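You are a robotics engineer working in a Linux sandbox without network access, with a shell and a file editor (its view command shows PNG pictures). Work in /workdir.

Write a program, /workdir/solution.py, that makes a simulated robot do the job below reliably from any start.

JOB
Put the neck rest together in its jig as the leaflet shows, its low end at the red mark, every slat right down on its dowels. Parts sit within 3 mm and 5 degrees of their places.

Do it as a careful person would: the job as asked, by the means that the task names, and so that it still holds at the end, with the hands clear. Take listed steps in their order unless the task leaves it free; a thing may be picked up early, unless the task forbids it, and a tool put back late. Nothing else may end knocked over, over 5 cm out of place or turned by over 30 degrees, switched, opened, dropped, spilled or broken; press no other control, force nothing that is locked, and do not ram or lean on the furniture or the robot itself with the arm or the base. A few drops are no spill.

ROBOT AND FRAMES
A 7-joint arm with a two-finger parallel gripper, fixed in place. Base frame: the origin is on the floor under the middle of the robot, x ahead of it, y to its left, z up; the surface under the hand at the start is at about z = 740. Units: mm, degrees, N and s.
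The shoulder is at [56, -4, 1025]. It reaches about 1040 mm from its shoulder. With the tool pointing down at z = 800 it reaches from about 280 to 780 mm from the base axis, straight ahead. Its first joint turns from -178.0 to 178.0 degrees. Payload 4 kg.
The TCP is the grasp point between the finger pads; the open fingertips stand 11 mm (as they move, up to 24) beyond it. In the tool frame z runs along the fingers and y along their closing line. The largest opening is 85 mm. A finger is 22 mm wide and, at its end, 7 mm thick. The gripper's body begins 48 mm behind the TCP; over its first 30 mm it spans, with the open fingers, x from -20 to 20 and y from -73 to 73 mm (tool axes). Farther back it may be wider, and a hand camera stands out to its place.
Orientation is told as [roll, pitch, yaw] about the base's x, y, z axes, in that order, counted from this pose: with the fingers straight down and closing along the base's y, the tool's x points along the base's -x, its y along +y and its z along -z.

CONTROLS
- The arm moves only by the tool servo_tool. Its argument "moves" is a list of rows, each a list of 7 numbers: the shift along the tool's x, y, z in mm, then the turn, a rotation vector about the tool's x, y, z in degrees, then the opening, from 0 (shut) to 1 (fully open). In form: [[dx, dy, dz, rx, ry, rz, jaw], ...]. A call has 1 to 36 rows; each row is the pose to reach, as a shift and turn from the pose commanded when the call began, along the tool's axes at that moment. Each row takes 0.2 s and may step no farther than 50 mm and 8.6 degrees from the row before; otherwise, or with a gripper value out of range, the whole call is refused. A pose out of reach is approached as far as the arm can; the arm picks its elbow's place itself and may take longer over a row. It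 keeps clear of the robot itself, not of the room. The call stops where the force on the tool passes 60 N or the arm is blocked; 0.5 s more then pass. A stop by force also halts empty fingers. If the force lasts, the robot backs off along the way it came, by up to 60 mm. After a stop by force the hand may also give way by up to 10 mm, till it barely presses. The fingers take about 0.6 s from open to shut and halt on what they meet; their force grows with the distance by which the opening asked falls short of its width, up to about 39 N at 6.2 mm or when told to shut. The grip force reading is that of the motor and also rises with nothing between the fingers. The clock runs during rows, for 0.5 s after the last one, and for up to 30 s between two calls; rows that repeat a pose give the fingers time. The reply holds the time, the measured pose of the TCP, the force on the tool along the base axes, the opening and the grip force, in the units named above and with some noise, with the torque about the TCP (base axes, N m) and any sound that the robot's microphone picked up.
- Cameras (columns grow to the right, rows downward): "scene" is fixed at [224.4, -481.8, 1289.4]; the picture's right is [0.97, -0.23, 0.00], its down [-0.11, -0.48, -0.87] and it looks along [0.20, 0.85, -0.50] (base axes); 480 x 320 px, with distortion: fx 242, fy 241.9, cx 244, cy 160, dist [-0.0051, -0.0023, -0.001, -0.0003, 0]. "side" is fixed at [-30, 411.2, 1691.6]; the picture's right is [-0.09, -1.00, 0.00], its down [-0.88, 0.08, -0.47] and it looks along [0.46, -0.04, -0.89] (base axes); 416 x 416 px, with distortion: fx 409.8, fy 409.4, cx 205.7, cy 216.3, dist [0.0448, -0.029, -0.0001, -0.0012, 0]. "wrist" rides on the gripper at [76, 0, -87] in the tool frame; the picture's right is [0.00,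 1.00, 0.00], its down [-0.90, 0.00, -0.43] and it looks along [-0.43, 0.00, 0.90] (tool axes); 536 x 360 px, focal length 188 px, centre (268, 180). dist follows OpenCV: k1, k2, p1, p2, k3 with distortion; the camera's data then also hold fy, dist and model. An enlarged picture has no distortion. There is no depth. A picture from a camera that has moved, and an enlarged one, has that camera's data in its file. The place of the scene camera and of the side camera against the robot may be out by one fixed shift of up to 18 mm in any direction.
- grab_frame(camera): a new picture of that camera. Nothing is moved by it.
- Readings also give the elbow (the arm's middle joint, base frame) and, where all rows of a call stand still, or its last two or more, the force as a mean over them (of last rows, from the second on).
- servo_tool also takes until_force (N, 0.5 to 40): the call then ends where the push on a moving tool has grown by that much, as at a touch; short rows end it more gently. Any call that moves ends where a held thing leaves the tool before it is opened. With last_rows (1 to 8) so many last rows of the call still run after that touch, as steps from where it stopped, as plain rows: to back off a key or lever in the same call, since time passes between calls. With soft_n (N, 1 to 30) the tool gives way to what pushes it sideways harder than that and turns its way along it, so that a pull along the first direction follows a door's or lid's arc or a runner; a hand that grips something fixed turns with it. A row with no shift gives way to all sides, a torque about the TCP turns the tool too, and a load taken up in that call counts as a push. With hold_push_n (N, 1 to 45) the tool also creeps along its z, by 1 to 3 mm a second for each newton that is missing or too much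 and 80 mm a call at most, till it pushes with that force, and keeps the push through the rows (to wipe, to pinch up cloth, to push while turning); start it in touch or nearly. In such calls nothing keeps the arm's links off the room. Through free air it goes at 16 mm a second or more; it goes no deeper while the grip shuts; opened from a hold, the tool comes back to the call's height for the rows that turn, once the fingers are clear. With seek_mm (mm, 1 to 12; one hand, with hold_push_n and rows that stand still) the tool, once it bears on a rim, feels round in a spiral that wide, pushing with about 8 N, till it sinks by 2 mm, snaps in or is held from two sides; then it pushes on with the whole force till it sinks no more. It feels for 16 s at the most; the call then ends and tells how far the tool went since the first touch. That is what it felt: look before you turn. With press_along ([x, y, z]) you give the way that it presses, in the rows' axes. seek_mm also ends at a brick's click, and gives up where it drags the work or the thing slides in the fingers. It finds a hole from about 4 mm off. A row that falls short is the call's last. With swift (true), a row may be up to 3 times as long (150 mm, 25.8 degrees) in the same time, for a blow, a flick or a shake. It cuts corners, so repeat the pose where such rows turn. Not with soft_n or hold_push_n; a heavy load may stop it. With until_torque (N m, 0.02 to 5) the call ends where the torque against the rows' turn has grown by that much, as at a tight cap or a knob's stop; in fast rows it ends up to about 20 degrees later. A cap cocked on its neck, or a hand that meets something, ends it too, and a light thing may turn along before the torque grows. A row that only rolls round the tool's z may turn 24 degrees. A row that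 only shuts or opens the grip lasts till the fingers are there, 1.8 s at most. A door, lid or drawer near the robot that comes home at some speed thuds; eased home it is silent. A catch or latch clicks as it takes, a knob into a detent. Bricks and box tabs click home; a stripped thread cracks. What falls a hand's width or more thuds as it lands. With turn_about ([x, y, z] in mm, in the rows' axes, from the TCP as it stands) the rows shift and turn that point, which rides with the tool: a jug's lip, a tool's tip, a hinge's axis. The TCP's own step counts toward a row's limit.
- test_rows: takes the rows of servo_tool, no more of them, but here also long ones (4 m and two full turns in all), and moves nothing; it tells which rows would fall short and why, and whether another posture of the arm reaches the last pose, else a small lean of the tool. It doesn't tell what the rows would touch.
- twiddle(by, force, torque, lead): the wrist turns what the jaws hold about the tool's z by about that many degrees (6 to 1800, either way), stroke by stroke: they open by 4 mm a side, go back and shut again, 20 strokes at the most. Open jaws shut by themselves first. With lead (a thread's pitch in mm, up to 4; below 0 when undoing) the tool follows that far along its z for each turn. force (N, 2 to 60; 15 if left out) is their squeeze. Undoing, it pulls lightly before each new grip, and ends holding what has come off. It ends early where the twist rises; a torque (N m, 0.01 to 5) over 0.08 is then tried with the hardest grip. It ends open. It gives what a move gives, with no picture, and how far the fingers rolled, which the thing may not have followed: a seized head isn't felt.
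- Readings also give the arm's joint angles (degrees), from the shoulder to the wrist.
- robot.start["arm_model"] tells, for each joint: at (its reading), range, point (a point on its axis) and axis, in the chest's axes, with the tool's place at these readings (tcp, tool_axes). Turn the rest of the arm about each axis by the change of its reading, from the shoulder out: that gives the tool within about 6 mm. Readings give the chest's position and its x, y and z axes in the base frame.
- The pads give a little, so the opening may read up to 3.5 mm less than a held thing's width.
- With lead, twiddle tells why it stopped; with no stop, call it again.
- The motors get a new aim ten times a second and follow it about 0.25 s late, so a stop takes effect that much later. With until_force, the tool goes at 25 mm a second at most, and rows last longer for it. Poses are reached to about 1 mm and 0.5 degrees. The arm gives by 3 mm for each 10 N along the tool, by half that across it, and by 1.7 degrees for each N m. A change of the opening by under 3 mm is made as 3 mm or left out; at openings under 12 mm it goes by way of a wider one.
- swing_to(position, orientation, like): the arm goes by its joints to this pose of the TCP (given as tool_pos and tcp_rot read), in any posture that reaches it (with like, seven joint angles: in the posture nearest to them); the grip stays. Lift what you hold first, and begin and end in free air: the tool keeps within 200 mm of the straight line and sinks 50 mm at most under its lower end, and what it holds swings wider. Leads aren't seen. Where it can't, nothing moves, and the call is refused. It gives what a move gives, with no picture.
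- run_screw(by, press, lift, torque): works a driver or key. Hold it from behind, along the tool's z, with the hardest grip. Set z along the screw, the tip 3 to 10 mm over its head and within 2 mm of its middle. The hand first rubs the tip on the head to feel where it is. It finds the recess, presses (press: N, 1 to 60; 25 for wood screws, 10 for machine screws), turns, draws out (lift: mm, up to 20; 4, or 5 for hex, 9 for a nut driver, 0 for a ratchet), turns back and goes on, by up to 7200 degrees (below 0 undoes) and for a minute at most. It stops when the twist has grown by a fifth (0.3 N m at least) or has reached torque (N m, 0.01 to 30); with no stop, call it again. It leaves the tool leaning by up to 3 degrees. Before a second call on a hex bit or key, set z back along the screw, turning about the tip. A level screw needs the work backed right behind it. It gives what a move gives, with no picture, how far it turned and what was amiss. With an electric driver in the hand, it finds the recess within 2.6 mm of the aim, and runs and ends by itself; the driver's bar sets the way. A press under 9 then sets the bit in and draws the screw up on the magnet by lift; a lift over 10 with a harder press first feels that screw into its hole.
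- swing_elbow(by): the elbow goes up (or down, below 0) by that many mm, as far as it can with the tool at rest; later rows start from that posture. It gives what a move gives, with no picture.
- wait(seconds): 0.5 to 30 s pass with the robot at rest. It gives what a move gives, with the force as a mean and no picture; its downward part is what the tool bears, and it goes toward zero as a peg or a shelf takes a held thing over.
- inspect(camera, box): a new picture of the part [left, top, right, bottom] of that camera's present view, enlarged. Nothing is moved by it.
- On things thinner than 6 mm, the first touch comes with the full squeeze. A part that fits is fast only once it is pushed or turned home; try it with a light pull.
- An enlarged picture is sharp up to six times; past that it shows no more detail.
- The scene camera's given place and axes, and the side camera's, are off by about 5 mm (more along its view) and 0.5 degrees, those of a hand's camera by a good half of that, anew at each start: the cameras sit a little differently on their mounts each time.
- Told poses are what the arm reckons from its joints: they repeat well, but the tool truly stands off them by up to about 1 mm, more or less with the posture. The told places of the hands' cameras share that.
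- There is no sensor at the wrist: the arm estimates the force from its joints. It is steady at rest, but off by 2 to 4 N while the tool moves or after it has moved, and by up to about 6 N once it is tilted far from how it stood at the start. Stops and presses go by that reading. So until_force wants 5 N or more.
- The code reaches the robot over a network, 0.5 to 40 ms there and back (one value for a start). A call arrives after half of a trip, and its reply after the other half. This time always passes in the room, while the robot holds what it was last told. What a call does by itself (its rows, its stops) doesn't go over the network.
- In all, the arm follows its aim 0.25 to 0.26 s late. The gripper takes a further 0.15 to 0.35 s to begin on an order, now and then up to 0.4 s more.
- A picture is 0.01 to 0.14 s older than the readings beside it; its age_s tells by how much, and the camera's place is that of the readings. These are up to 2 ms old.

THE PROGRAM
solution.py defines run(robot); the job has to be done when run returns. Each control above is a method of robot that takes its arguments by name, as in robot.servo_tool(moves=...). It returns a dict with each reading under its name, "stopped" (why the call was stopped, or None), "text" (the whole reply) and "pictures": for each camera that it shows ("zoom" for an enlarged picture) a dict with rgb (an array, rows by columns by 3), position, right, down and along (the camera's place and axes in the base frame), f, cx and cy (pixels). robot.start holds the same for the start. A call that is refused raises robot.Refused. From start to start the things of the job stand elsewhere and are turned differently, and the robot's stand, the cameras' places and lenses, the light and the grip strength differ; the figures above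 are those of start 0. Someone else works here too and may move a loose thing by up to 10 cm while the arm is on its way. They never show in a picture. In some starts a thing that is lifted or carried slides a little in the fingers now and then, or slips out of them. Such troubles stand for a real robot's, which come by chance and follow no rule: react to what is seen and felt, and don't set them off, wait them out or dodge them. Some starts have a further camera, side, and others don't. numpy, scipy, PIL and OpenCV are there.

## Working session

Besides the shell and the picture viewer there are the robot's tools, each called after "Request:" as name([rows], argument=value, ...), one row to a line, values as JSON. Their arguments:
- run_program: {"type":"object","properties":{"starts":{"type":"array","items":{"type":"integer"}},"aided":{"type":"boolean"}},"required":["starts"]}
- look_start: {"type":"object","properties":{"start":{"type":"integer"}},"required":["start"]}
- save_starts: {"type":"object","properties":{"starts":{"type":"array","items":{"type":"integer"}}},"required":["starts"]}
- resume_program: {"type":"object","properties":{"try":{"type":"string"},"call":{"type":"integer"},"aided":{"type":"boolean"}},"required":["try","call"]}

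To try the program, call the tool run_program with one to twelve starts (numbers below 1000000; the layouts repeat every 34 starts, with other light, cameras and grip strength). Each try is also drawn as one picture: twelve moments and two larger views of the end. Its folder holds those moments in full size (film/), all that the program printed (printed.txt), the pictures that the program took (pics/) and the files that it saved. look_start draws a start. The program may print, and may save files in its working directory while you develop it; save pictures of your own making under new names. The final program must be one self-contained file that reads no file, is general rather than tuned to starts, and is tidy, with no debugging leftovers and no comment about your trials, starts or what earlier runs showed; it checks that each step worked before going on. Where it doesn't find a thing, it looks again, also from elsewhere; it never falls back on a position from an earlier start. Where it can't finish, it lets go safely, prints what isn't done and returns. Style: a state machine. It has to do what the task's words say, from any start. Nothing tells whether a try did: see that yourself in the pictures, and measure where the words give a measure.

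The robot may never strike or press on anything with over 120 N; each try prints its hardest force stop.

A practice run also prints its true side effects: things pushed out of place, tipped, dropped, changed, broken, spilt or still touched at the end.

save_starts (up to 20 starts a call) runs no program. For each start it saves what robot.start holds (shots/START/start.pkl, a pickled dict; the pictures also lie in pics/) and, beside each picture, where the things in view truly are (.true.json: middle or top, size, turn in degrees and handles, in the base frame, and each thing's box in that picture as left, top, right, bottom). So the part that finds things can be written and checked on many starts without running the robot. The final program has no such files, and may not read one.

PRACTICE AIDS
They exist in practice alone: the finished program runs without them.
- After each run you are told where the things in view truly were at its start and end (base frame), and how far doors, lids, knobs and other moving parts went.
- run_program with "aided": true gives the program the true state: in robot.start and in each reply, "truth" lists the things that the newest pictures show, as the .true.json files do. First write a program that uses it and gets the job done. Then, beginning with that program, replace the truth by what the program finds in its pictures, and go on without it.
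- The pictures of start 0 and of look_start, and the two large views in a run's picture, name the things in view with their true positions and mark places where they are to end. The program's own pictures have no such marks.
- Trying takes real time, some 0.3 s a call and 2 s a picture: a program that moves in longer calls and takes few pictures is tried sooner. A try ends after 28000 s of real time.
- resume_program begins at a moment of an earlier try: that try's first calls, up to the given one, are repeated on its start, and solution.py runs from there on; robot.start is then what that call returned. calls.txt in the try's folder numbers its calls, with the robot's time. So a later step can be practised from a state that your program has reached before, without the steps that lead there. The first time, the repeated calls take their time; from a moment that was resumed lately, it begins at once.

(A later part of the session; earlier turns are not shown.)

```bash
cd /workdir && wc -l src/*.py dev/*.py && cat mk.sh && cat src/a_head.py src/b_geom.py src/c_view.py
```

```text
    14 src/a_head.py
   319 src/b_geom.py
   186 src/c_view.py
   220 src/d_find.py
   196 src/e_arm.py
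   262 src/f_plan.py
   399 src/g_job.py
    29 dev/cal0.py
    28 dev/cal1.py
    30 dev/cal2.py
    28 dev/cal3.py
     8 dev/calls.py
     4 dev/cfg.py
    78 dev/cheekfit.py
    17 dev/col.py
    30 dev/col2.py
  1623 dev/core.py
    18 dev/debug.py
    19 dev/det.py
    16 dev/det2.py
    18 dev/det3.py
    31 dev/drop_main.py
     6 dev/ed.py
    24 dev/footer.py
    21 dev/leaf.py
    41 dev/lib0.py
    31 dev/load.py
    40 dev/mc.py
    12 dev/mont.py
    15 dev/notch_main.py
    17 dev/orth.py
    33 dev/plan_all.py
    16 dev/plan_one.py
    11 dev/pp.py
    12 dev/show.py
  1039 dev/sol_v1.py
    17 dev/survey_main.py
    13 dev/t1.py
     8 dev/t2.py
    13 dev/t3.py
    13 dev/t4.py
    15 dev/t5.py
    12 dev/t6.py
    15 dev/t7.py
    11 dev/truth.py
  5008 total
#!/bin/bash
cd /workdir
python3 - "$@" <<'P'
import glob,sys
t='\n\n\n'.join(open(f).read().strip('\n') for f in sorted(glob.glob('src/[a-z]_*.py')))+'\n'
open('dev/core.py','w').write(t+open('dev/debug.py').read())
open('solution.py','w').write(t+open('dev/debug.py').read()+''.join(open(f).read() for f in sys.argv[1:])+open('dev/footer.py').read())
P
"""Assemble the neck rest in its jig: two stretchers, two cheeks, seven slats.

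Everything is found with the hand's camera, whose mounting is first calibrated on the jig.
Poses are 4 x 4 matrices in the base frame (mm). A part's frame has x along its length
(a cheek's points to its high end), z up, and its origin in the middle of its underside.
"""
from dataclasses import dataclass, replace
from functools import cache
from itertools import product

import cv2
import numpy as np
from scipy.spatial.transform import Rotation

# ----------------------------------------------------------------------------- poses

X, Y, Z = np.eye(3)
TOOL_DOWN = np.diag([-1.0, 1.0, -1.0])


def pose(position=(0, 0, 0), rotation=np.eye(3)):
    matrix = np.eye(4)
    matrix[:3, :3], matrix[:3, 3] = rotation, position
    return matrix


def turn(vector):
    return Rotation.from_rotvec(vector, degrees=True).as_matrix()


def turn_vector(rotation):
    return Rotation.from_matrix(rotation[:3, :3]).as_rotvec(degrees=True)


def level_pose(x, y, z, yaw):
    return pose((x, y, z), turn(Z * yaw))


def roll(angle):
    return pose(rotation=turn(X * angle))


def nudge(delta):
    """The pose for a shift (mm) and a rotation vector (degrees)."""
    return pose(delta[:3], turn(delta[3:]))


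def shifted(matrix, shift):
    return pose(matrix[:3, 3] + shift, matrix[:3, :3])


def inverse(matrix):
    return pose(-matrix[:3, 3] @ matrix[:3, :3], matrix[:3, :3].T)


def apply(matrix, points):
    return np.asarray(points, float) @ matrix[:3, :3].T + matrix[:3, 3]


def offset(reference, matrix):
    """Shift and rotation vector that lead from one pose to another, in the first one's axes."""
    relative = inverse(reference) @ matrix
    return np.r_[relative[:3, 3], turn_vector(relative)]


def blend(start, end, share):
    return start @ nudge(offset(start, end) * share)


def wrap(angle):
    return (angle + 180) % 360 - 180


def bearing(vector):
    return np.degrees(np.arctan2(vector[1], vector[0]))


def norm(vectors):
    return np.linalg.norm(vectors, axis=-1)


def unit(vectors):
    vectors = np.asarray(vectors, float)
    return vectors / np.maximum(norm(vectors), 1e-9)[..., None]


def hand_axes(yaw, lean):
    """Fingers down, camera towards yaw, and the wrist leaning away from the camera's side."""
    return turn(Z * (yaw + 180)) @ TOOL_DOWN @ turn(Y * lean)


def lattice(xs, ys, zs):
    return np.array(list(product(xs, ys, zs)), float)


def box_distance(gaps):
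    """The distance from a box (below 0 inside it), from the gaps to its sides along each axis."""
    return norm(np.maximum(gaps, 0)) + np.minimum(gaps.max(-1), 0)


# ----------------------------------------------------------------------------- the kit

PLATE = (104.0, 139.0, 12.0)       # the jig's half depth, half width and thickness
BLOCK_HEIGHT = 10.0
SLOT_X, NOTCH_Y = 70.0, 100.0      # where stretchers and cheeks sit in the jig
FACET, FACET_SLOPES = 40.0, np.array([4.0, 10.0, 16.0, 22.0, 22.0, 12.0, 0.0])
DOWEL_RADIUS, DOWEL_LENGTH = 4.0, 15.0
SLAT_COLOURS = ("pale", "dark", "pale", "pale", "pale", "dark", "pale")   # from the low end

CHEEK_X = np.r_[0, np.cumsum(FACET * np.cos(np.radians(FACET_SLOPES)))]
CHEEK_X -= CHEEK_X[-1] / 2
CHEEK_Z = 32.0 + np.r_[0, np.cumsum(FACET * np.sin(np.radians(FACET_SLOPES)))]
DOWELS = [pose((x, 0, z), turn(-Y * slope)) for x, z, slope in
          zip((CHEEK_X[1:] + CHEEK_X[:-1]) / 2, (CHEEK_Z[1:] + CHEEK_Z[:-1]) / 2, FACET_SLOPES)]

SHARP, ROUNDED, INNER = 0, 1, 2    # an edge shows always, only as outline, or only with both faces


class Outline:
    """Points on a thing's edges, each with its tangent and the normals of its two faces."""

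    def __init__(self):
        self.samples = np.zeros((0, 13))

    def add(self, point, tangent, first, second, sort):
        self.samples = np.vstack([self.samples, np.r_[point, unit(tangent), unit(first), unit(second), sort]])

    def line(self, start, end, first, second, sort=SHARP, spacing=6.0):
        start, end = np.array(start, float), np.array(end, float)
        count = round(norm(end - start) / spacing)
        for share in (np.arange(count) + 0.75) / (count + 0.5):
            self.add(start + share * (end - start), end - start, first, second, sort)

    def ring(self, frame, radius, height, first, second, sort=SHARP, count=12):
        """A circle about a frame's z; its faces' normals are given as (outward, upward)."""
        axis = frame[:3, 2]
        for angle in np.arange(count) * 360 / count:
            out = frame[:3, :3] @ turn(Z * angle) @ X
            self.add(frame[:3, 3] + radius * out + height * axis, np.cross(axis, out),
                     first[0] * out + first[1] * axis, second[0] * out + second[1] * axis, sort)

    def facing(self, eye):
        """Points and tangents of the edges that face an eye at this place."""
        sight = eye - self.samples[:, :3]
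        first = (sight * self.samples[:, 6:9]).sum(1) > 0
        second = (sight * self.samples[:, 9:12]).sum(1) > 0
        shown = np.choose(self.samples[:, 12].astype(int), [first | second, first ^ second, first & second])
        return self.samples[shown, :3], self.samples[shown, 3:6]

    def contains(self, points, margin=0.0):
        return np.zeros(points.shape[:-1], bool)


class Board(Outline):
    """A wooden part: a side profile (x, z, anticlockwise) of even thickness."""

    def __init__(self, profile, thickness, chamfer, grip_x=0.0):
        super().__init__()
        self.profile = np.array(profile, float)
        self.half_length, self.height = self.profile.max(0)
        self.thickness, self.grip_x, self.dowels = thickness, grip_x, []
        corners = np.insert(self.profile, 1, 0, axis=1)
        runs = unit(np.roll(corners, -1, 0) - corners)
        normals = np.cross(Y, runs)
        half = Y * thickness / 2
        for k, (start, end) in enumerate(zip(corners, np.roll(corners, -1, 0))):
            for side in (-1, 1):
                if normals[k, 2] > 0.5:
                    bevel, sunk, inset = normals[k] + side * Y, -chamfer * normals[k], -chamfer * side * Y
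                    self.line(start + side * half + sunk, end + side * half + sunk, side * Y, bevel)
                    self.line(start + side * half + inset, end + side * half + inset, bevel, normals[k], ROUNDED)
                else:
                    self.line(start + side * half, end + side * half, side * Y, normals[k])
            if runs[k] @ runs[k - 1] < 0.8:
                sort = INNER if runs[k] @ normals[k - 1] > 0 else SHARP
                self.line(start - half, start + half, normals[k - 1], normals[k], sort, spacing=2.5)
        upper = np.flatnonzero(normals[:, 2] > 0.5)[::-1]
        lower = np.flatnonzero(normals[:, 2] < -0.5)
        self.top_line = np.array([self.profile[(k + i) % len(corners)] for k in upper for i in (1, 0)]).T
        self.foot_line = np.array([self.profile[(k + i) % len(corners)] for k in lower for i in (0, 1)]).T
        self.points = np.vstack([lattice([x], (-thickness / 2, 0, thickness / 2),
                                         np.linspace(self.foot(x), self.top(x), max(int(self.top(x) / 16) + 2, 3)))
                                 for x in np.linspace(-self.half_length, self.half_length, 25)])

    def top(self, x):
        return np.interp(x, *self.top_line)

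    def foot(self, x):
        return np.interp(x, *self.foot_line)

    def drill(self, x):
        frame = pose((x, 0, self.height))
        self.ring(frame, 4.3, -1.2, (-1, 1), (-1, 0), count=16)
        self.ring(frame, 5.5, 0.0, (0, 1), (-1, 1), ROUNDED, count=16)

    def add_dowel(self, frame):
        self.dowels.append(frame)
        self.points = np.vstack([self.points, apply(frame, lattice((-3, 3), (-3, 3), (DOWEL_LENGTH,)))])
        self.height = max(self.height, apply(frame, Z * DOWEL_LENGTH)[2])
        self.ring(frame, DOWEL_RADIUS, 0.0, (0, 1), (1, 0), INNER)
        self.ring(frame, DOWEL_RADIUS, DOWEL_LENGTH - 1.4, (1, 0), (1, 1))
        self.ring(frame, DOWEL_RADIUS - 1.4, DOWEL_LENGTH, (1, 1), (0, 1), ROUNDED)
        for angle in range(0, 360, 20):
            out, before, after = (frame[:3, :3] @ turn(Z * (angle + a)) @ X for a in (0, -10, 10))
            foot = frame[:3, 3] + DOWEL_RADIUS * out
            self.line(foot, foot + frame[:3, 2] * (DOWEL_LENGTH - 1.4), before, after, ROUNDED, spacing=4)

    def distance(self, points):
        """Roughly how far points (in the part's frame) lie from the wood; below 0 inside it."""
        x, y, z = np.moveaxis(points, -1, 0)
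        gaps = np.stack([abs(x) - self.half_length, abs(y) - self.thickness / 2,
                         np.maximum(z - self.top(x), self.foot(x) - z)], -1)
        nearest = box_distance(gaps)
        for frame in self.dowels:
            local = apply(inverse(frame), points)
            nearest = np.minimum(nearest, np.maximum(norm(local[..., :2]) - DOWEL_RADIUS,
                                                     abs(local[..., 2] - DOWEL_LENGTH / 2) - DOWEL_LENGTH / 2))
        return nearest

    def contains(self, points, margin=0.0):
        return self.distance(points) < margin


def make_stretcher():
    notch = [(12, 28), (10.5, 26.5), (10.5, 14), (-10.5, 14), (-10.5, 26.5), (-12, 28)]
    notches = [(x + dx, z) for x in (NOTCH_Y, -NOTCH_Y) for dx, z in notch]
    return Board([(-125, 0), (125, 0), (125, 28), *notches, (-125, 28)], 16.0, 0.8)


def make_cheek():
    notches = [(x + dx, z) for x in (-SLOT_X, SLOT_X) for dx, z in ((-8.5, 0), (-8.5, 14), (8.5, 14), (8.5, 0))]
    cheek = Board([(CHEEK_X[0], 0), *notches, (CHEEK_X[-1], 0), *zip(CHEEK_X[::-1], CHEEK_Z[::-1])],
                  20.0, 0.5, grip_x=25.0)
    for frame in DOWELS:
        cheek.add_dowel(frame)
    return cheek


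def make_slat():
    slat = Board([(-140, 0), (140, 0), (140, 15), (-140, 15)], 29.0, 1.2)
    for x in (-NOTCH_Y, NOTCH_Y):
        slat.drill(x)
    return slat


class Jig(Outline):
    """The plate's rim, its screws and the red mark; the origin is the middle of its top."""

    def __init__(self):
        super().__init__()
        depth, width, thickness = PLATE
        for a, b in product((-1, 1), (-1, 1)):
            self.ring(pose((96.0 * a, 131.0 * b, 0)), 4.0, 0.4, Z[1:], Z[1:], count=16)
        for side, (z, face) in product((-1, 1), ((0, Z), (-thickness, -Z))):
            self.line((side * depth, -width, z), (side * depth, width, z), face, side * X, ROUNDED, spacing=12)
            self.line((-48, side * width, z), (48, side * width, z), face, side * Y, ROUNDED, spacing=8)
        self.line((-85, -35, 0.2), (-85, 35, 0.2), Z, Z)
        for side in (-1, 1):
            self.line((-103, 35 * side, 0.2), (-85, 35 * side, 0.2), Z, Z, spacing=3)
        self.points = lattice(np.linspace(-depth, depth, 15), np.linspace(-width, width, 19), (BLOCK_HEIGHT,))

    def distance(self, points):
        """How far points lie from the plate, its guide blocks and its end stops."""
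        folded = np.concatenate([abs(points[..., :2]), points[..., 2:]], -1)
        boxes = [((0, 0, -PLATE[2]), PLATE), ((SLOT_X, 131.5, 0), (15, 6, BLOCK_HEIGHT))]
        boxes += [((SLOT_X + side, 60, 0), (6, 15, BLOCK_HEIGHT)) for side in (-14.5, 14.5)]
        return np.min([box_distance(abs(folded - middle) - half) for middle, half in boxes], 0)


STRETCHER, CHEEK, SLAT, JIG = make_stretcher(), make_cheek(), make_slat(), Jig()
SHAPES = {"stretcher": STRETCHER, "cheek": CHEEK, "pale": SLAT, "dark": SLAT, "jig": JIG}


@dataclass(eq=False)
class Part:
    kind: str
    pose: np.ndarray

    @property
    def shape(self):
        return SHAPES[self.kind]

    @property
    def points(self):
        return apply(self.pose, self.shape.points)

    @property
    def middle(self):
        return self.points.mean(0)

    def distance(self, points):
        return self.shape.distance(apply(inverse(self.pose), points))


# ----------------------------------------------------------------------------- the hand

MAX_OPENING = 85.0
WRIST_LENGTH = 309.5               # from the wrist's centre to the TCP
CAMERA_IN_TOOL = pose((76.3, 0, -87), np.array([[0, 1, 0], [-0.9026, 0, -0.4305], [-0.4305, 0, 0.9026]]).T)


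def fingertip_depth(opening):
    return np.interp(opening, (0, 17, 29, 45, 65, 85), (24.3, 24.1, 23.5, 21.8, 17.8, 11.0))


def hand_blocks(opening):
    """Corners of blocks (tool frame) that enclose the fingers and their links, then the body."""
    gap, tip = opening / 2, fingertip_depth(opening)
    blocks = []
    for side in (-1, 1):
        blocks += [lattice((-11, 11), (side * gap, side * (gap + 7.5)), (tip - 38, tip)),
                   lattice((-7, 7), (side * gap, side * (gap + 13.5)), (tip - 43, tip - 6)),
                   np.array([(x, side * y, z) for x in (-17, 17) for y, z in
                             ((gap, tip - 42), (gap + 31, tip - 46), (7, -78), (70, -70))])]
    return blocks + [lattice((-20, 20), (-42, 42), (-90, -49))]


@cache
def hand_points(opening):
    """Points all over the hand, its camera and the wrist (tool frame), for checks of clearance."""
    points = []
    for block in hand_blocks(opening) + [lattice((62, 98), (-22, 22), (-118, -82)),
                                         lattice((-57, 57), (-20, 20), (-122, -84)),
                                         lattice((-38, 38), (-38, 38), (-WRIST_LENGTH, -122))]:
        shares = lattice(*(np.linspace(0, 1, 2 + int(norm(block[k] - block[0]) / 21)) for k in (4, 2, 1)))
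        weights = (1 - abs(shares[:, None] - lattice((0, 1), (0, 1), (0, 1)))).prod(2)
        points.append(weights[(shares % 1 == 0).any(1)] @ block)
    return np.vstack(points)


def way_out(tool):
    """The steepest way up that keeps the fingers parallel to the faces between them."""
    return unit(Z - tool[:3, 1] * tool[2, 1])
# ----------------------------------------------------------------------------- pictures

class View:
    """A picture and its camera; mount corrects the told place of the hand's camera."""

    def __init__(self, picture, mount=np.eye(4), opening=None):
        self.told = pose(picture["position"], np.column_stack([picture[k] for k in ("right", "down", "along")]))
        self.mount = mount
        self.focal = picture["f"]
        self.centre = np.array([picture["cx"], picture["cy"]]) - 0.5
        self.levels = picture["rgb"].astype(np.float32) + 20
        self.colour = np.log(self.levels)
        self.open = np.ones(self.colour.shape[:2], np.uint8)
        if opening is not None:
            for block in hand_blocks(opening):
                pixels = self.project(apply(self.tool, block))
                cv2.fillConvexPoly(self.open, cv2.convexHull(np.round(pixels).astype(np.int32)), 0)
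            self.open = cv2.erode(self.open, np.ones((2 * round(self.focal / 60) + 1,) * 2, np.uint8))
        self.open[:3] = self.open[-3:] = self.open[:, :3] = self.open[:, -3:] = 0

    @property
    def camera(self):
        return self.told @ self.mount

    @property
    def eye(self):
        return self.camera[:3, 3]

    @property
    def tool(self):
        return self.told @ inverse(CAMERA_IN_TOOL)

    def project(self, points):
        local = apply(inverse(self.camera), points)
        return local[..., :2] / np.maximum(local[..., 2:], 1.0) * self.focal + self.centre

    def sample(self, image, pixels, interpolation=cv2.INTER_LINEAR):
        """An image's values at an array of pixel places."""
        grid = np.clip(pixels, -9999, 9999).astype(np.float32).reshape(len(pixels), -1, 2)
        values = cv2.remap(image, grid, None, interpolation, borderMode=cv2.BORDER_REPLICATE)
        return values.reshape(pixels.shape[:-1] + image.shape[2:])

    def shows(self, pixels):
        return self.sample(self.open, pixels, cv2.INTER_NEAREST) > 0


class Edges:
    """The edges of a thing that a view should show, and the contrast found across each."""

    STEP = 0.5           # pixels between samples across an edge
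    FAINT = 0.035        # the least contrast that counts as an edge

    def __init__(self, view, shape, place, reach, others=()):
        eye = apply(inverse(place), view.eye)
        points, tangents = shape.facing(eye)
        rays = points[:, None] + unit(eye - points)[:, None] * np.geomspace(1.5, 110, 14)[:, None]
        hidden = shape.contains(rays, -0.3).any(1)
        for other in others:
            hidden |= (other.distance(apply(place, rays)) < -0.3).any(1)
        pixels = view.project(apply(place, points))
        keep = ~hidden & view.shows(pixels)
        self.view, self.points, self.pixels = view, points[keep], pixels[keep]
        self.count = keep.sum()
        if not self.count:
            return
        along = unit(view.project(apply(place, self.points + 0.1 * tangents[keep])) - self.pixels)
        self.across = along[:, ::-1] * (1, -1)
        self.scale = apply(inverse(view.camera) @ place, self.points)[:, 2] / view.focal    # mm per pixel
        half = int(min(reach / self.scale.min(), 60) / self.STEP) + 6
        steps = np.arange(-half, half + 1) * self.STEP
        grid = (self.pixels[:, None, None] + steps[:, None, None] * self.across[:, None, None]
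                + np.array([-1.0, 0.0, 1.0])[:, None] * along[:, None, None])
        colours = view.sample(view.levels, grid, cv2.INTER_CUBIC).mean(2)
        colours /= colours[:, half - 6:half + 7].mean(1, keepdims=True)
        self.contrast = norm(colours[:, 4:] - colours[:, :-4]) * view.shows(grid[:, 2:-2, 1])
        self.steps = steps[2:-2]

    def nearest(self, reach):
        """For each edge point the offset (mm) of the likeliest edge near it, and a weight."""
        before, middle, after = self.contrast[:, :-2], self.contrast[:, 1:-1], self.contrast[:, 2:]
        spread = np.maximum(reach, 1.2 * self.scale)[:, None]
        merit = (np.sqrt(middle) * ((middle >= before) & (middle > after) & (middle > self.FAINT))
                 * np.maximum(1 - (self.steps[1:-1] * self.scale[:, None] / (1.5 * spread)) ** 2, 0))
        rows, best = np.arange(self.count), merit.argmax(1)
        a, b, c = before[rows, best], middle[rows, best], after[rows, best]
        fine = np.clip(0.5 * (a - c) / np.minimum(a - 2 * b + c, -1e-6), -0.5, 0.5)
        return (self.steps[1:-1][best] + fine * self.STEP) * self.scale, (merit.max(1) > 0) * b / (b + 0.15)

    def motion(self, place):
        """How far (mm) the points would move across their edges if the thing had this pose."""
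        return ((self.view.project(apply(place, self.points)) - self.pixels) * self.across).sum(1) * self.scale


def robust_step(slopes, gaps, weights, reach, spread, so_far):
    """One weighted least-squares step that plays down outliers and heeds a prior spread."""
    prior = 1 / np.maximum(spread, 1e-4) ** 2
    step = np.zeros(len(spread))
    for width in (1.0, 0.6, 0.4, 0.3):
        trust = 4 * weights / (1 + ((gaps - slopes @ step) / (width * reach)) ** 2) ** 2
        step = np.linalg.solve(slopes.T @ (slopes * trust[:, None]) + np.diag(prior),
                               slopes.T @ (trust * gaps) - prior * so_far)
    return step


def fit(shape, place, views, spread, reaches=(3.0, 2.0, 1.2, 0.8), others=()):
    """Move a thing's pose till its edges lie on those in the views.

    spread tells how far the pose may be out: along and about level axes with x along the thing.
    """
    frame = level_pose(*place[:3, 3], bearing(place[:3, 0]))
    tilt, delta = inverse(frame) @ place, np.zeros(6)
    for reach in reaches:
        now = frame @ nudge(delta) @ tilt
        edges = [e for e in (Edges(view, shape, now, 1.5 * reach, others) for view in views) if e.count]
        if not edges:
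            break
        gaps, weights = np.hstack([e.nearest(reach) for e in edges])
        slopes = np.array([np.hstack([e.motion(frame @ nudge(delta + 0.01 * axis) @ tilt) for e in edges])
                           for axis in np.eye(6)]).T / 0.01
        delta += robust_step(slopes, gaps, weights, reach, np.array(spread, float), delta)
    return frame @ nudge(delta) @ tilt


def agreement(shape, place, views, others=()):
    """How well (0 to 1) the views bear out a thing's lengthwise edges, and its crosswise ones."""
    hits, crosswise = [np.zeros(0)], [np.zeros(0, bool)]
    for edges in (Edges(view, shape, place, 3.0, others) for view in views):
        if edges.count:
            gaps, weights = edges.nearest(1.5)
            hits.append(weights * np.exp(-(gaps / np.maximum(0.9, 1.1 * edges.scale)) ** 2))
            crosswise.append(abs(edges.motion(place @ pose(X))) > 0.4)
    hits, crosswise = np.hstack(hits), np.hstack(crosswise)
    return tuple(hits[which].sum() / max(which.sum(), 18) for which in (~crosswise, crosswise))


def calibrate(views, jig, height_spread):
    """Fit the jig's pose and the camera's mounting together, allowing for the arm's error in each view."""
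    mount_spread, arm_spread = (3, 3, 5, 0.25, 0.25, 0.25), (0.5, 0.5, 0.5, 0.08, 0.08, 0.08)
    spread = np.r_[50, 50, height_spread, 0, 0, 20, mount_spread, np.tile(arm_spread, len(views))]
    delta = np.zeros(len(spread))

    def arrange(values):
        for view, own in zip(views, values[12:].reshape(-1, 6)):
            view.mount = nudge(values[6:12] + own)
        return jig @ nudge(values[:6])

    for reach in (10.0, 7.0, 5.0, 3.5, 2.5, 1.8, 1.5, 1.5):
        edges = [e for e in (Edges(view, JIG, arrange(delta), 1.5 * reach) for view in views) if e.count]
        if not edges:
            break
        gaps, weights = np.hstack([e.nearest(reach) for e in edges])
        slopes = np.array([np.hstack([e.motion(arrange(delta + 0.01 * axis)) for e in edges])
                           for axis in np.eye(len(delta))[:12]]).T / 0.01
        owners = np.repeat([views.index(e.view) for e in edges], [e.count for e in edges])
        slopes = np.hstack([slopes] + [slopes[:, 6:] * (owners == k)[:, None] for k in range(len(views))])
        delta += robust_step(slopes, gaps, weights / 4, reach, spread, delta)
    return arrange(delta), nudge(delta[6:12])


def find_jig(view, height):
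    """The jig's rough pose from a red bar at the rim of a green plate, with a score; or None."""
    cell, span = 3.0, 900.0
    xs = np.arange(-span, span, cell)
    grid = np.stack([*np.meshgrid(xs, xs), np.full((len(xs),) * 2, height)], -1)
    pixels = view.project(grid)
    colour, shown = view.sample(view.colour, pixels), view.shows(pixels)
    redness = colour[..., 0] - colour[..., 1]
    count, labels = cv2.connectedComponents(((redness > 0.55) & shown).astype(np.uint8))
    plate = np.array(list(product(np.linspace(-70, 95, 12), np.linspace(-125, 125, 16), [0])))
    rim = np.array([(x, y, 0) for x in (-120, 120) for y in np.linspace(-125, 125, 16)])
    best = None
    for label in range(1, count):
        bar = grid[labels == label]
        if not 600 < len(bar) * cell ** 2 < 2600:
            continue
        for yaw in range(0, 360, 2):
            place = pose(bar.mean(0), turn(Z * yaw)) @ pose(94 * X)
            inner, outer = (view.project(apply(place, points)) for points in (plate, rim))
            if view.shows(inner).mean() > 0.6 and view.shows(outer).mean() > 0.4:
                greens = [(view.sample(view.colour, p) @ (-1, 1, 0))[view.shows(p)] for p in (inner, outer)]
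                score = greens[0].mean() - greens[1].mean() - 0.004 * apply(inverse(place), bar)[:, 0].std()
                if score > 0.1 and (best is None or score > best[1]):
                    best = place, score
    return best
```

```bash
cd /workdir && cat src/d_find.py
```

```text
# ----------------------------------------------------------------------------- finding parts

def ramp(values, low, high):
    return np.clip((values - low) / (high - low), 0, 1)


def wood_maps(view):
    """For each kind of part, how much each pixel looks like its upper face, judged against the bench."""
    colour = cv2.GaussianBlur(view.colour, (0, 0), 0.7)
    light, red, warmth = colour.mean(2), colour[..., 0] - colour[..., 1], colour[..., 0] - colour[..., 2]
    bench = (view.open > 0) & (warmth > min(0.06, np.median(warmth) - 0.01))
    shade, red, warmth = (values - np.median(values[bench]) for values in (light, red, warmth))
    weight = (bench & (warmth > -0.12) & (shade > -0.35)).astype(np.float32) + 1e-3
    nearby = cv2.blur(light * weight, (91, 91)) / cv2.blur(weight, (91, 91))
    brown = ramp(red, 0.02, 0.045) * ramp(red, 0.13, 0.1) * ramp(shade, -0.5, -0.15)
    pale = ramp(light - nearby, 0.0, 0.12) * ramp(red, 0.05, 0.025) * ((warmth > -0.12) | (shade > 0.12))
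    return {"stretcher": brown, "cheek": brown, "pale": pale, "dark": ramp(red, 0.07, 0.1) * ramp(shade, -0.15, -0.3)}


def guesses(view, likeness, shape, level, count):
    """The likeliest poses of a part that stands at this level, by the look of its upper face."""
    def face(xs, ys):
        return np.array([(x, y, shape.top(x)) for x in xs for y in ys])

    def looks(points, spots, yaws):
        pixels = view.project(spots[:, None] + points @ turn(Z * yaws[:, None]).transpose(0, 2, 1))
        return (view.sample(likeness, pixels) * view.shows(pixels)).mean(1)

    length, half = shape.half_length, shape.thickness / 2
    xs = np.linspace(4 - length, length - 4, 12)
    axis = np.arange(-900.0, 900.0, 4.0)
    spots = np.stack([*np.meshgrid(axis, axis), np.full((len(axis),) * 2, level)], -1) + view.eye * (1, 1, 0)
    pixels = view.project(spots + Z * shape.top(0))
    spots = spots[(view.sample(likeness, pixels) > 0.6) & view.shows(pixels)]
    found = [np.zeros((0, 5))]
    for yaw in np.arange(0.0, 360 if shape is CHEEK else 180, 2.0) * (len(spots) > 0):
        yaws = np.array([yaw])
        kept = spots[looks(face(xs[1::3], [0]), spots, yaws) > 0.5] if len(spots) else spots
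        if len(kept):
            score = (looks(face(xs, (3 - half, 0, half - 3)), kept, yaws)
                     - 0.5 * looks(face(xs, (-half - 4, half + 4)), kept, yaws)
                     - 0.3 * looks(face((-length - 5, length + 5), (3 - half, 0, half - 3)), kept, yaws)
                     + 0.2 * looks(face((4 - length, length - 4), (3 - half, 0, half - 3)), kept, yaws))
            found.append(np.column_stack([kept, np.full(len(kept), yaw), score])[score > 0.5])
    found, places = np.vstack(found), []
    while len(found) and len(places) < count:
        best = found[found[:, 4].argmax()]
        places.append(level_pose(*best[:4]))
        near = apply(inverse(places[-1]), found[:, :3])
        turned = abs(wrap(found[:, 3] - best[3]) if shape is CHEEK else wrap(2 * (found[:, 3] - best[3])) / 2)
        found = found[(abs(near[:, 0]) > 60) | (abs(near[:, 1]) > half + 3) | (turned > 12)]
    return places


ON_A_LEVEL = (8, 8, 0, 0, 0, 4)      # how far a guess at a standing part's pose may be out
ANY_WAY = (10, 10, 10, 20, 5, 5)


def face_points(shape):
    return np.array([(x, 0, shape.top(x)) for x in np.linspace(-0.95, 0.95, 20) * shape.half_length])


def in_sight(view, points, others):
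    """Which points a view shows, with none of these parts in front of them."""
    rays = points[:, None] + unit(view.eye - points)[:, None] * np.linspace(1.5, 150, 30)[:, None]
    seen = view.shows(view.project(points))
    for other in others:
        seen &= (other.distance(rays) > -0.3).all(1)
    return seen


def find_parts(views, kinds, level, known):
    """Parts of these kinds (as many as are listed, at most) that stand at a level, other than known ones."""
    maps, candidates = [wood_maps(view) for view in views], []
    for kind in set(kinds):
        for view, wood in zip(views, maps):
            for place in guesses(view, wood[kind], SHAPES[kind], level, 4 + kinds.count(kind)):
                place = fit(SHAPES[kind], place, views, ON_A_LEVEL, (6.0, 4.0, 2.5, 1.8), known)
                candidates.append((np.prod(agreement(SHAPES[kind], place, views, known)), Part(kind, place)))
    found, missing = [], list(kinds)
    for _, part in sorted(candidates, key=lambda c: -c[0]):
        others, face = known + found, apply(part.pose, face_points(part.shape))
        if part.kind not in missing or any(other.distance(part.points).min() < -4 or
                                           other.distance(face - 5 * Z).min() < 2 for other in others):
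            continue
        part.pose = fit(part.shape, part.pose, views, ON_A_LEVEL, (4.0, 2.5, 1.8), others)
        face = apply(part.pose, face_points(part.shape))
        wooden = [view.sample(wood[part.kind], view.project(face)) * in_sight(view, face, others)
                  for view, wood in zip(views, maps)]
        lengthwise, crosswise = agreement(part.shape, part.pose, views, others)
        if np.max(wooden, 0).mean() > 0.55 and lengthwise > 0.42 and crosswise > 0.3:
            found.append(part)
            missing.remove(part.kind)
    return found


def refit(shape, place, views, spread, shifts=(np.zeros(3),), others=()):
    """Fit a part from some shifts of its pose; returns the best pose and how well the views bear it out."""
    fits = [fit(shape, place @ pose(shift), views, spread, (4.0, 2.5, 1.5, 1.0), others) for shift in shifts]
    return max(((f, np.prod(agreement(shape, f, views, others))) for f in fits), key=lambda c: c[1])


# ----------------------------------------------------------------------------- finding a part in any pose

class Silhouettes:
    """Scores poses of a part by how well its outline covers wood of its colour that nothing else explains."""

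    def __init__(self, views, kind, known):
        self.views, self.shape, self.inner, self.outer = views, SHAPES[kind], [], []
        for view in views:
            explained = np.zeros(view.open.shape, np.float32)
            for points in (part.points for part in known if part.shape is not JIG):
                cv2.fillConvexPoly(explained, cv2.convexHull(np.round(view.project(points)).astype(np.int32)), 1)
            likeness = cv2.GaussianBlur(wood_maps(view)[kind], (0, 0), 1.0)
            self.inner.append(np.where(view.open, likeness * (1 - 0.6 * explained), 0.3).astype(np.float32))
            self.outer.append(likeness * (1 - explained) * view.open)

    def covered(self, points):
        return np.prod([view.sample(inner, view.project(points)) for view, inner in zip(self.views, self.inner)], 0)

    def score(self, places):
        shape, total = self.shape, 0
        xs = np.linspace(-0.96, 0.96, 8) * shape.half_length
        heights = shape.top(xs)
        along, sideways, up, origin = (places[:, None, :3, k] for k in range(4))
        middles = origin + xs[:, None] * along + heights[:, None] / 2 * up
        for view, inner, outer in zip(self.views, self.inner, self.outer):
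            across = unit(np.cross(along, middles - view.eye))
            half = (abs((across * sideways).sum(-1)) * shape.thickness + abs((across * up).sum(-1)) * heights) / 2
            inside = np.hstack([middles + across * half[..., None] * share for share in (-0.6, 0.6)])
            outside = np.hstack([middles + across * (half[..., None] + 4) * side for side in (-1, 1)]
                                + [middles[:, [0, -1]] + along * np.array([[-gap], [gap]]) for gap in (12, 20)])
            total += view.sample(inner, view.project(inside)).mean(1)
            total -= 0.6 * view.sample(outer, view.project(outside)).mean(1)
        return total / len(self.views)

    def likeliest(self, near, bench, count):
        """A few different poses round a spot that score well, found by climbing from many random ones."""
        random = np.random.default_rng(0)
        spots = random.uniform((*near[:2] - 170, bench + 5), (*near[:2] + 170, bench + 135), (30000, 3))
        odds = self.covered(spots).astype(float) + 1e-6
        spots = spots[random.choice(len(spots), 20000, p=odds / odds.sum())]
        angles = np.column_stack([random.uniform(-180, 180, (len(spots), 2)), random.normal(0, 12, len(spots))])
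        places = np.tile(np.eye(4), (len(spots), 1, 1))
        places[:, :3, :3] = Rotation.from_euler("ZYX", angles[:, [0, 2, 1]], degrees=True).as_matrix()
        centre = pose(Z * self.shape.top(0) / 2)
        places[:, :3, 3] = spots
        places = places[np.argsort(-self.score(places @ inverse(centre)))[:300]]
        for size in np.geomspace(1, 0.15, 14):
            deltas = size * random.normal(0, (25, 5, 5, 35, 3, 3), (len(places), 8, 6))
            deltas *= random.random(deltas.shape) < 0.5
            deltas[:, 0] = 0
            steps = np.tile(np.eye(4), (len(places), 8, 1, 1))
            steps[..., :3, 3] = deltas[..., :3]
            steps[..., :3, :3] = turn(deltas[..., 3:].reshape(-1, 3)).reshape(-1, 8, 3, 3)
            children = places[:, None] @ steps
            scores = self.score(children.reshape(-1, 4, 4) @ inverse(centre)).reshape(-1, 8)
            places = children[np.arange(len(places)), scores.argmax(1)]
        places, chosen = places[np.argsort(-scores.max(1))], []
        while len(places) and len(chosen) < count:
            chosen.append(places[0] @ inverse(centre))
            ends = np.stack([apply(inverse(places[0]), places[:, :3, 3] + x * places[:, :3, 0]) for x in (-100, 100)])
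            places = places[(norm(ends[..., 1:]).max(0) > 10) | (abs(ends[..., 0].mean(0)) > 30)]
        return chosen


def rolled(shape, place, angle):
    """A part's pose after a roll about its long middle line."""
    centre = pose(Z * shape.top(0) / 2)
    return place @ centre @ roll(angle) @ inverse(centre)


def roll_of(place):
    return np.degrees(np.arctan2(place[2, 1], place[2, 2]))


def resting(shape, middle, yaw, angle, level):
    """The pose of a part that is rolled by an angle and rests on a level, under a given middle."""
    place = pose(rotation=turn(Z * yaw)) @ roll(angle)
    points = apply(place, shape.points)
    return shifted(place, (*(middle - points.mean(0))[:2], level - points[:, 2].min()))


def confirm(views, shape, place, bench, known):
    """A part's exact pose from a near one, made level if it rests on the bench; None if it isn't there."""
    place, quality = refit(shape, place, views, (4, 4, 2, 3, 1, 2), [X * x for x in (0, -9, 9, -18, 18)], known)
    place, quality = refit(shape, place, views, (3, 3, 3, 3, 1, 2), lattice((0,), (0, -3, 3), (0, -3, 3)), known)
    points = apply(place, shape.points)
    flat = resting(shape, points.mean(0), bearing(place[:3, 0]), 90 * round(roll_of(place) / 90), bench)
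    if norm(apply(flat, shape.points) - points).max() < 9:
        flat, nearly = refit(shape, flat, views, ON_A_LEVEL, others=known)
        debug("   flat", quality, nearly, norm(apply(flat, shape.points) - points).max())
        place = flat if nearly > 0.7 * quality else place
    lengthwise, crosswise = agreement(shape, place, views, known)
    debug("   confirm", lengthwise, crosswise)
    return place if lengthwise > 0.42 and crosswise > 0.3 else None


def find_astray(views, kind, near, bench, known):
    """A part that may lie any way up and on anything, round a spot; or None. known begins with the jig."""
    shape, silhouettes, candidates = SHAPES[kind], Silhouettes(views, kind, known), []

    def possible(place):
        """From 1 down to 0, as a pose sinks into the bench or the jig, or coincides with another part's."""
        points, core = apply(place, shape.points), apply(place, face_points(shape) - 6 * Z)
        sunk = min(points[:, 2].min() - bench, known[0].distance(points).min())
        return ramp(sunk, -7, -3) * ramp(max((other.distance(core) < 0).mean() for other in known), 0.5, 0.2)

    def judged(place):
        return np.prod(agreement(shape, place, views, known)) * possible(place), place

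    for guess in silhouettes.likeliest(near, bench, 6):
        for angle in range(0, 180 if shape is SLAT else 360, 30):
            candidates.append(judged(fit(shape, rolled(shape, guess, angle), views, ANY_WAY, (7.0, 4.5, 3.0), known)))
    best = sorted(candidates, key=lambda c: -c[0])[:6]
    place = max((judged(fit(shape, place @ pose(X * slide), views, ANY_WAY, (5.0, 3.0, 2.0, 1.3), known))
                 for _, place in best for slide in (0, -9, 9)), key=lambda c: c[0])[1]
    place = confirm(views, shape, rolled(shape, place, 180 * (shape is SLAT and place[2, 2] < 0)), bench, known)
    debug("astray", kind, *([] if place is None else [place[:3, 3], bearing(place[:3, 0]), roll_of(place), "possible", possible(place), "sil", silhouettes.score(place[None])]), np.array([c[0] for c in best]))
    return Part(kind, place) if place is not None and possible(place) > 0.7 else None
```

```bash
cd /workdir && cat src/e_arm.py
```

```text
# ----------------------------------------------------------------------------- the arm

UPPER_ARM, FOREARM = 420.8, 314.4
WRIST_REACH = (285.0, 729.0)         # how near and how far the wrist's centre may be from the shoulder


class Trouble(Exception):
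    """A step did not go as planned."""


class FellShort(Trouble):
    """A move ended early, though it touched nothing."""


class Arm:
    """Motions and pictures; every move is planned from the measured pose."""

    def __init__(self, robot):
        self.robot = robot
        self.reading = robot.start
        self.jaw = robot.start["gripper_width"]
        self.mount = np.eye(4)
        joints = robot.start["arm_model"]["point"]
        self.shoulder = np.array(robot.start["chest position"]) + (*joints[0][:2], joints[1][2])

    @property
    def pose(self):
        turned = Rotation.from_euler("xyz", self.reading["tcp_rot"], degrees=True).as_matrix()
        return pose(self.reading["tool_pos"], turned @ TOOL_DOWN)

    @property
    def opening(self):
        return self.reading["gripper_width"]

    def azimuth(self, place):
        return bearing(place[:3, 3] - self.shoulder)

    def twist(self, place):
        """How far the camera's side is turned from pointing straight away from the robot."""
        return wrap(bearing(place[:3, 0]) - self.azimuth(place))

    def posture(self, place):
        """With the elbow up: the upper arm's forward lean, and the wrist's bend inward and sideways."""
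        wrist = apply(place, -WRIST_LENGTH * Z) - self.shoulder
        span, side = norm(wrist), unit(np.cross(Z, wrist))
        spread = np.arccos(min((UPPER_ARM ** 2 + span ** 2 - FOREARM ** 2) / (2 * UPPER_ARM * span), 1))
        upper = turn(-side * np.degrees(spread)) @ unit(wrist)
        fore = unit(wrist - UPPER_ARM * upper)
        return (np.degrees(np.arctan2(upper @ np.cross(side, Z), upper[2])),
                np.degrees(np.arctan2(place[:3, 2] @ np.cross(side, fore), place[:3, 2] @ fore)),
                np.degrees(np.arcsin(place[:3, 2] @ side)))

    def span(self, place):
        return norm(apply(place, -WRIST_LENGTH * Z) - self.shoulder)

    def reaches(self, place, spare=0.0):
        if not WRIST_REACH[0] < self.span(place) < WRIST_REACH[1] - spare or abs(self.twist(place)) > 140:
            return False
        lean, inward, sideways = self.posture(place)
        return lean > 12 and -0.4 * abs(sideways) < inward < 105

    def bend(self, place):
        return norm(self.posture(place)[1:])

    def strain(self, place):
        """A cost for poses that turn the last joint far, or nearly stretch the wrist or the arm straight."""
        return abs(self.twist(place)) / 60 + max(22 - self.bend(place), 0) / 4 + max(self.span(place) - 700, 0) / 5

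    def at_ease(self, place):
        """Whether a pose is in reach with the joints well away from where they could flip over."""
        return self.reaches(place) and self.bend(place) > 12 and self.span(place) > 330

    def send(self, poses, **options):
        """Run through poses, given as if the tool stood just where it was told to; True if not stopped."""
        start, jaw = self.pose, float(np.clip(self.jaw / MAX_OPENING, 0, 1))
        self.reading = self.robot.servo_tool(moves=[[*offset(start, p).tolist(), jaw] for p in poses], **options)
        if "left the tool" in (self.reading["stopped"] or ""):
            raise Trouble("the part slipped out of the fingers")
        return self.reading["stopped"] is None

    def leg(self, start, end, speed, twist=None):
        """Eased rows from one pose straight to another, turning the way that the wrist can."""
        swing = wrap(self.azimuth(end) - self.azimuth(start))
        yaw = swing + self.twist(end) - (self.twist(start) if twist is None else twist)
        rest = turn_vector(start[:3, :3].T @ turn(-Z * yaw) @ end[:3, :3])
        shift = end[:3, 3] - start[:3, 3]
        count = int(np.ceil(1.3 * max(norm(shift) / speed, (abs(yaw) + norm(rest)) / 7.0, 0.5)))
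        shares = np.arange(1, count + 1) / count
        return [pose(start[:3, 3] + share * shift, turn(Z * yaw * share) @ start[:3, :3] @ turn(rest * share))
                for share in 0.45 * shares + 0.55 * shares ** 2 * (3 - 2 * shares)]

    def path(self, places, speed=40.0):
        return [row for start, end in zip(places, places[1:]) for row in self.leg(start, end, speed)]

    def follow(self, rows):
        """Run rows through free air, in as few calls as they allow."""
        while rows:
            start, count = self.pose, 1
            while count < min(len(rows), 34) and norm(turn_vector(inverse(start) @ rows[count])) < 100:
                count += 1
            batch, rows = rows[:count], rows[count:]
            if not self.send(batch + batch[-1:] * (0 if rows else 2)) and "force" in self.reading["stopped"]:
                raise Trouble("the hand ran into something")
            miss = offset(batch[-1], self.pose)
            if norm(miss[:3]) > 10 or norm(miss[3:]) > 3:
                raise FellShort("a move fell short")
            rows = rows and self.leg(self.pose, batch[-1], 40.0) + rows

    def move(self, *places, speed=40.0):
        self.follow(self.path([self.pose, *places], speed))

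    def settle(self, place):
        """Go to a pose nearby, and trim it till it is about as exact as the arm gets."""
        for _ in range(4):
            miss = offset(place, self.pose)
            if norm(miss[:3]) + 1.5 * norm(miss[3:]) < 1.2:
                return
            self.move(place, speed=20)

    def feel(self, place, force, step=2.5):
        """Go straight to a pose in short rows; True if a touch of that force ended it."""
        start = self.pose
        count = int(np.clip(np.ceil(norm(offset(start, place)[:3]) / step), 1, 34))
        rows = [blend(start, place, (k + 1) / count) for k in range(count)]
        return not self.send(rows + rows[-1:], until_force=force)

    def tip_height(self, surface):
        """The height of the shut fingertips over a surface (the xy plane of a pose)."""
        return apply(inverse(surface) @ self.pose, lattice((-11, 11), (0,), (fingertip_depth(0),)))[:, 2].min()

    def probe(self, surface, force):
        self.feel(shifted(self.pose, -surface[:3, 2] * (self.tip_height(surface) + 14)), force)

    def jiggle(self, held, nudges):
        """Press a held part down lightly while it makes small moves in its own axes."""
        start = self.pose
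        rows = [held @ nudge(np.array(delta, float)) @ inverse(held) @ start for delta in nudges for _ in range(2)]
        self.send(rows + [start] * 3, hold_push_n=10, press_along=(-held[:3, 2] @ start[:3, :3]).tolist())

    def set_jaw(self, opening):
        self.jaw = opening
        self.send([self.pose] * 4)

    def unwind(self):
        """Turn the camera to the far side of the hand, towards the middle of the last joint's range."""
        start = self.pose
        last = self.reading["joint angles"][6]
        twist = last + wrap(self.twist(start) - last)
        self.follow(self.leg(start, pose(start[:3, 3], hand_axes(self.azimuth(start), 0)), 40.0, twist))

    def raise_elbow(self, beyond=0.0):
        """Bring the elbow back up over the hand if it has swung out by more than an angle."""
        if abs(self.reading["joint angles"][2]) > beyond and self.posture(self.pose)[0] > 10:
            before = self.reading["joint angles"]
            self.reading = self.robot.swing_elbow(by=200)
            debug("elbow", before, self.reading["joint angles"])

    @property
    def contorted(self):
        angles = self.reading["joint angles"]
        return angles[1] < 0 or abs(angles[2]) > 80 or abs(angles[4]) > 100 or angles[5] < 0

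    def straighten(self):
        """Swing the joints back to the plain posture, elbow up; this needs free air round the hand."""
        place = self.pose
        self.reading = self.robot.swing_to(position=self.reading["tool_pos"], orientation=self.reading["tcp_rot"],
                                           like=[self.azimuth(place), 20, 0, 90, 0, 70, self.twist(place)])

    def look(self, points=None, margin=15.0):
        """A picture from the hand, enlarged as far as it still holds those of the points above the fingers."""
        if points is not None:
            whole = self.robot.start["pictures"]["wrist"]
            size = np.array(whole["rgb"].shape[1::-1])
            local = apply(inverse(self.pose @ CAMERA_IN_TOOL), points)
            depth = np.maximum(local[:, 2:], 20)
            low = np.clip(((local[:, :2] - margin) / depth * whole["f"]).min(0) + size / 2, 0, size)
            high = np.clip(((local[:, :2] + margin) / depth * whole["f"]).max(0) + size / 2, 0, size * (1, 0.6))
            half = size / 2 * max(((high - low) / size).max(), 1 / 6)
            if half[0] < 0.45 * size[0]:
                middle = np.clip((low + high) / 2, half, size - half)
                box = [int(v) for v in (*(middle - half), *(middle + half))]
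                return View(self.robot.inspect(camera="wrist", box=box)["pictures"]["zoom"], self.mount, self.opening)
        return View(self.robot.grab_frame(camera="wrist")["pictures"]["wrist"], self.mount, self.opening)

    def viewpoint(self, target, yaw, lean, distance):
        """A pose in reach, near the one asked for, that shows a target well above the fingers."""
        sight, side = turn(-Y * 8) @ Z, turn(Z * bearing(target - self.shoulder)) @ Y
        options = []
        for pull, nearer in product(range(-32, 50, 4), range(0, 40, 8)):
            axes = turn(-side * pull) @ hand_axes(yaw, lean)
            place = pose(target - axes @ (sight * distance * (1 - nearer / 100) + CAMERA_IN_TOOL[:3, 3]), axes)
            if self.reaches(place, spare=25) and place[2, 3] > target[2] + 120:
                options.append((abs(pull) + nearer + 2 * max(21 - self.posture(place)[0], 0), place))
        if not options:
            raise Trouble("no viewpoint is in reach")
        return min(options, key=lambda option: option[0])[1]
```

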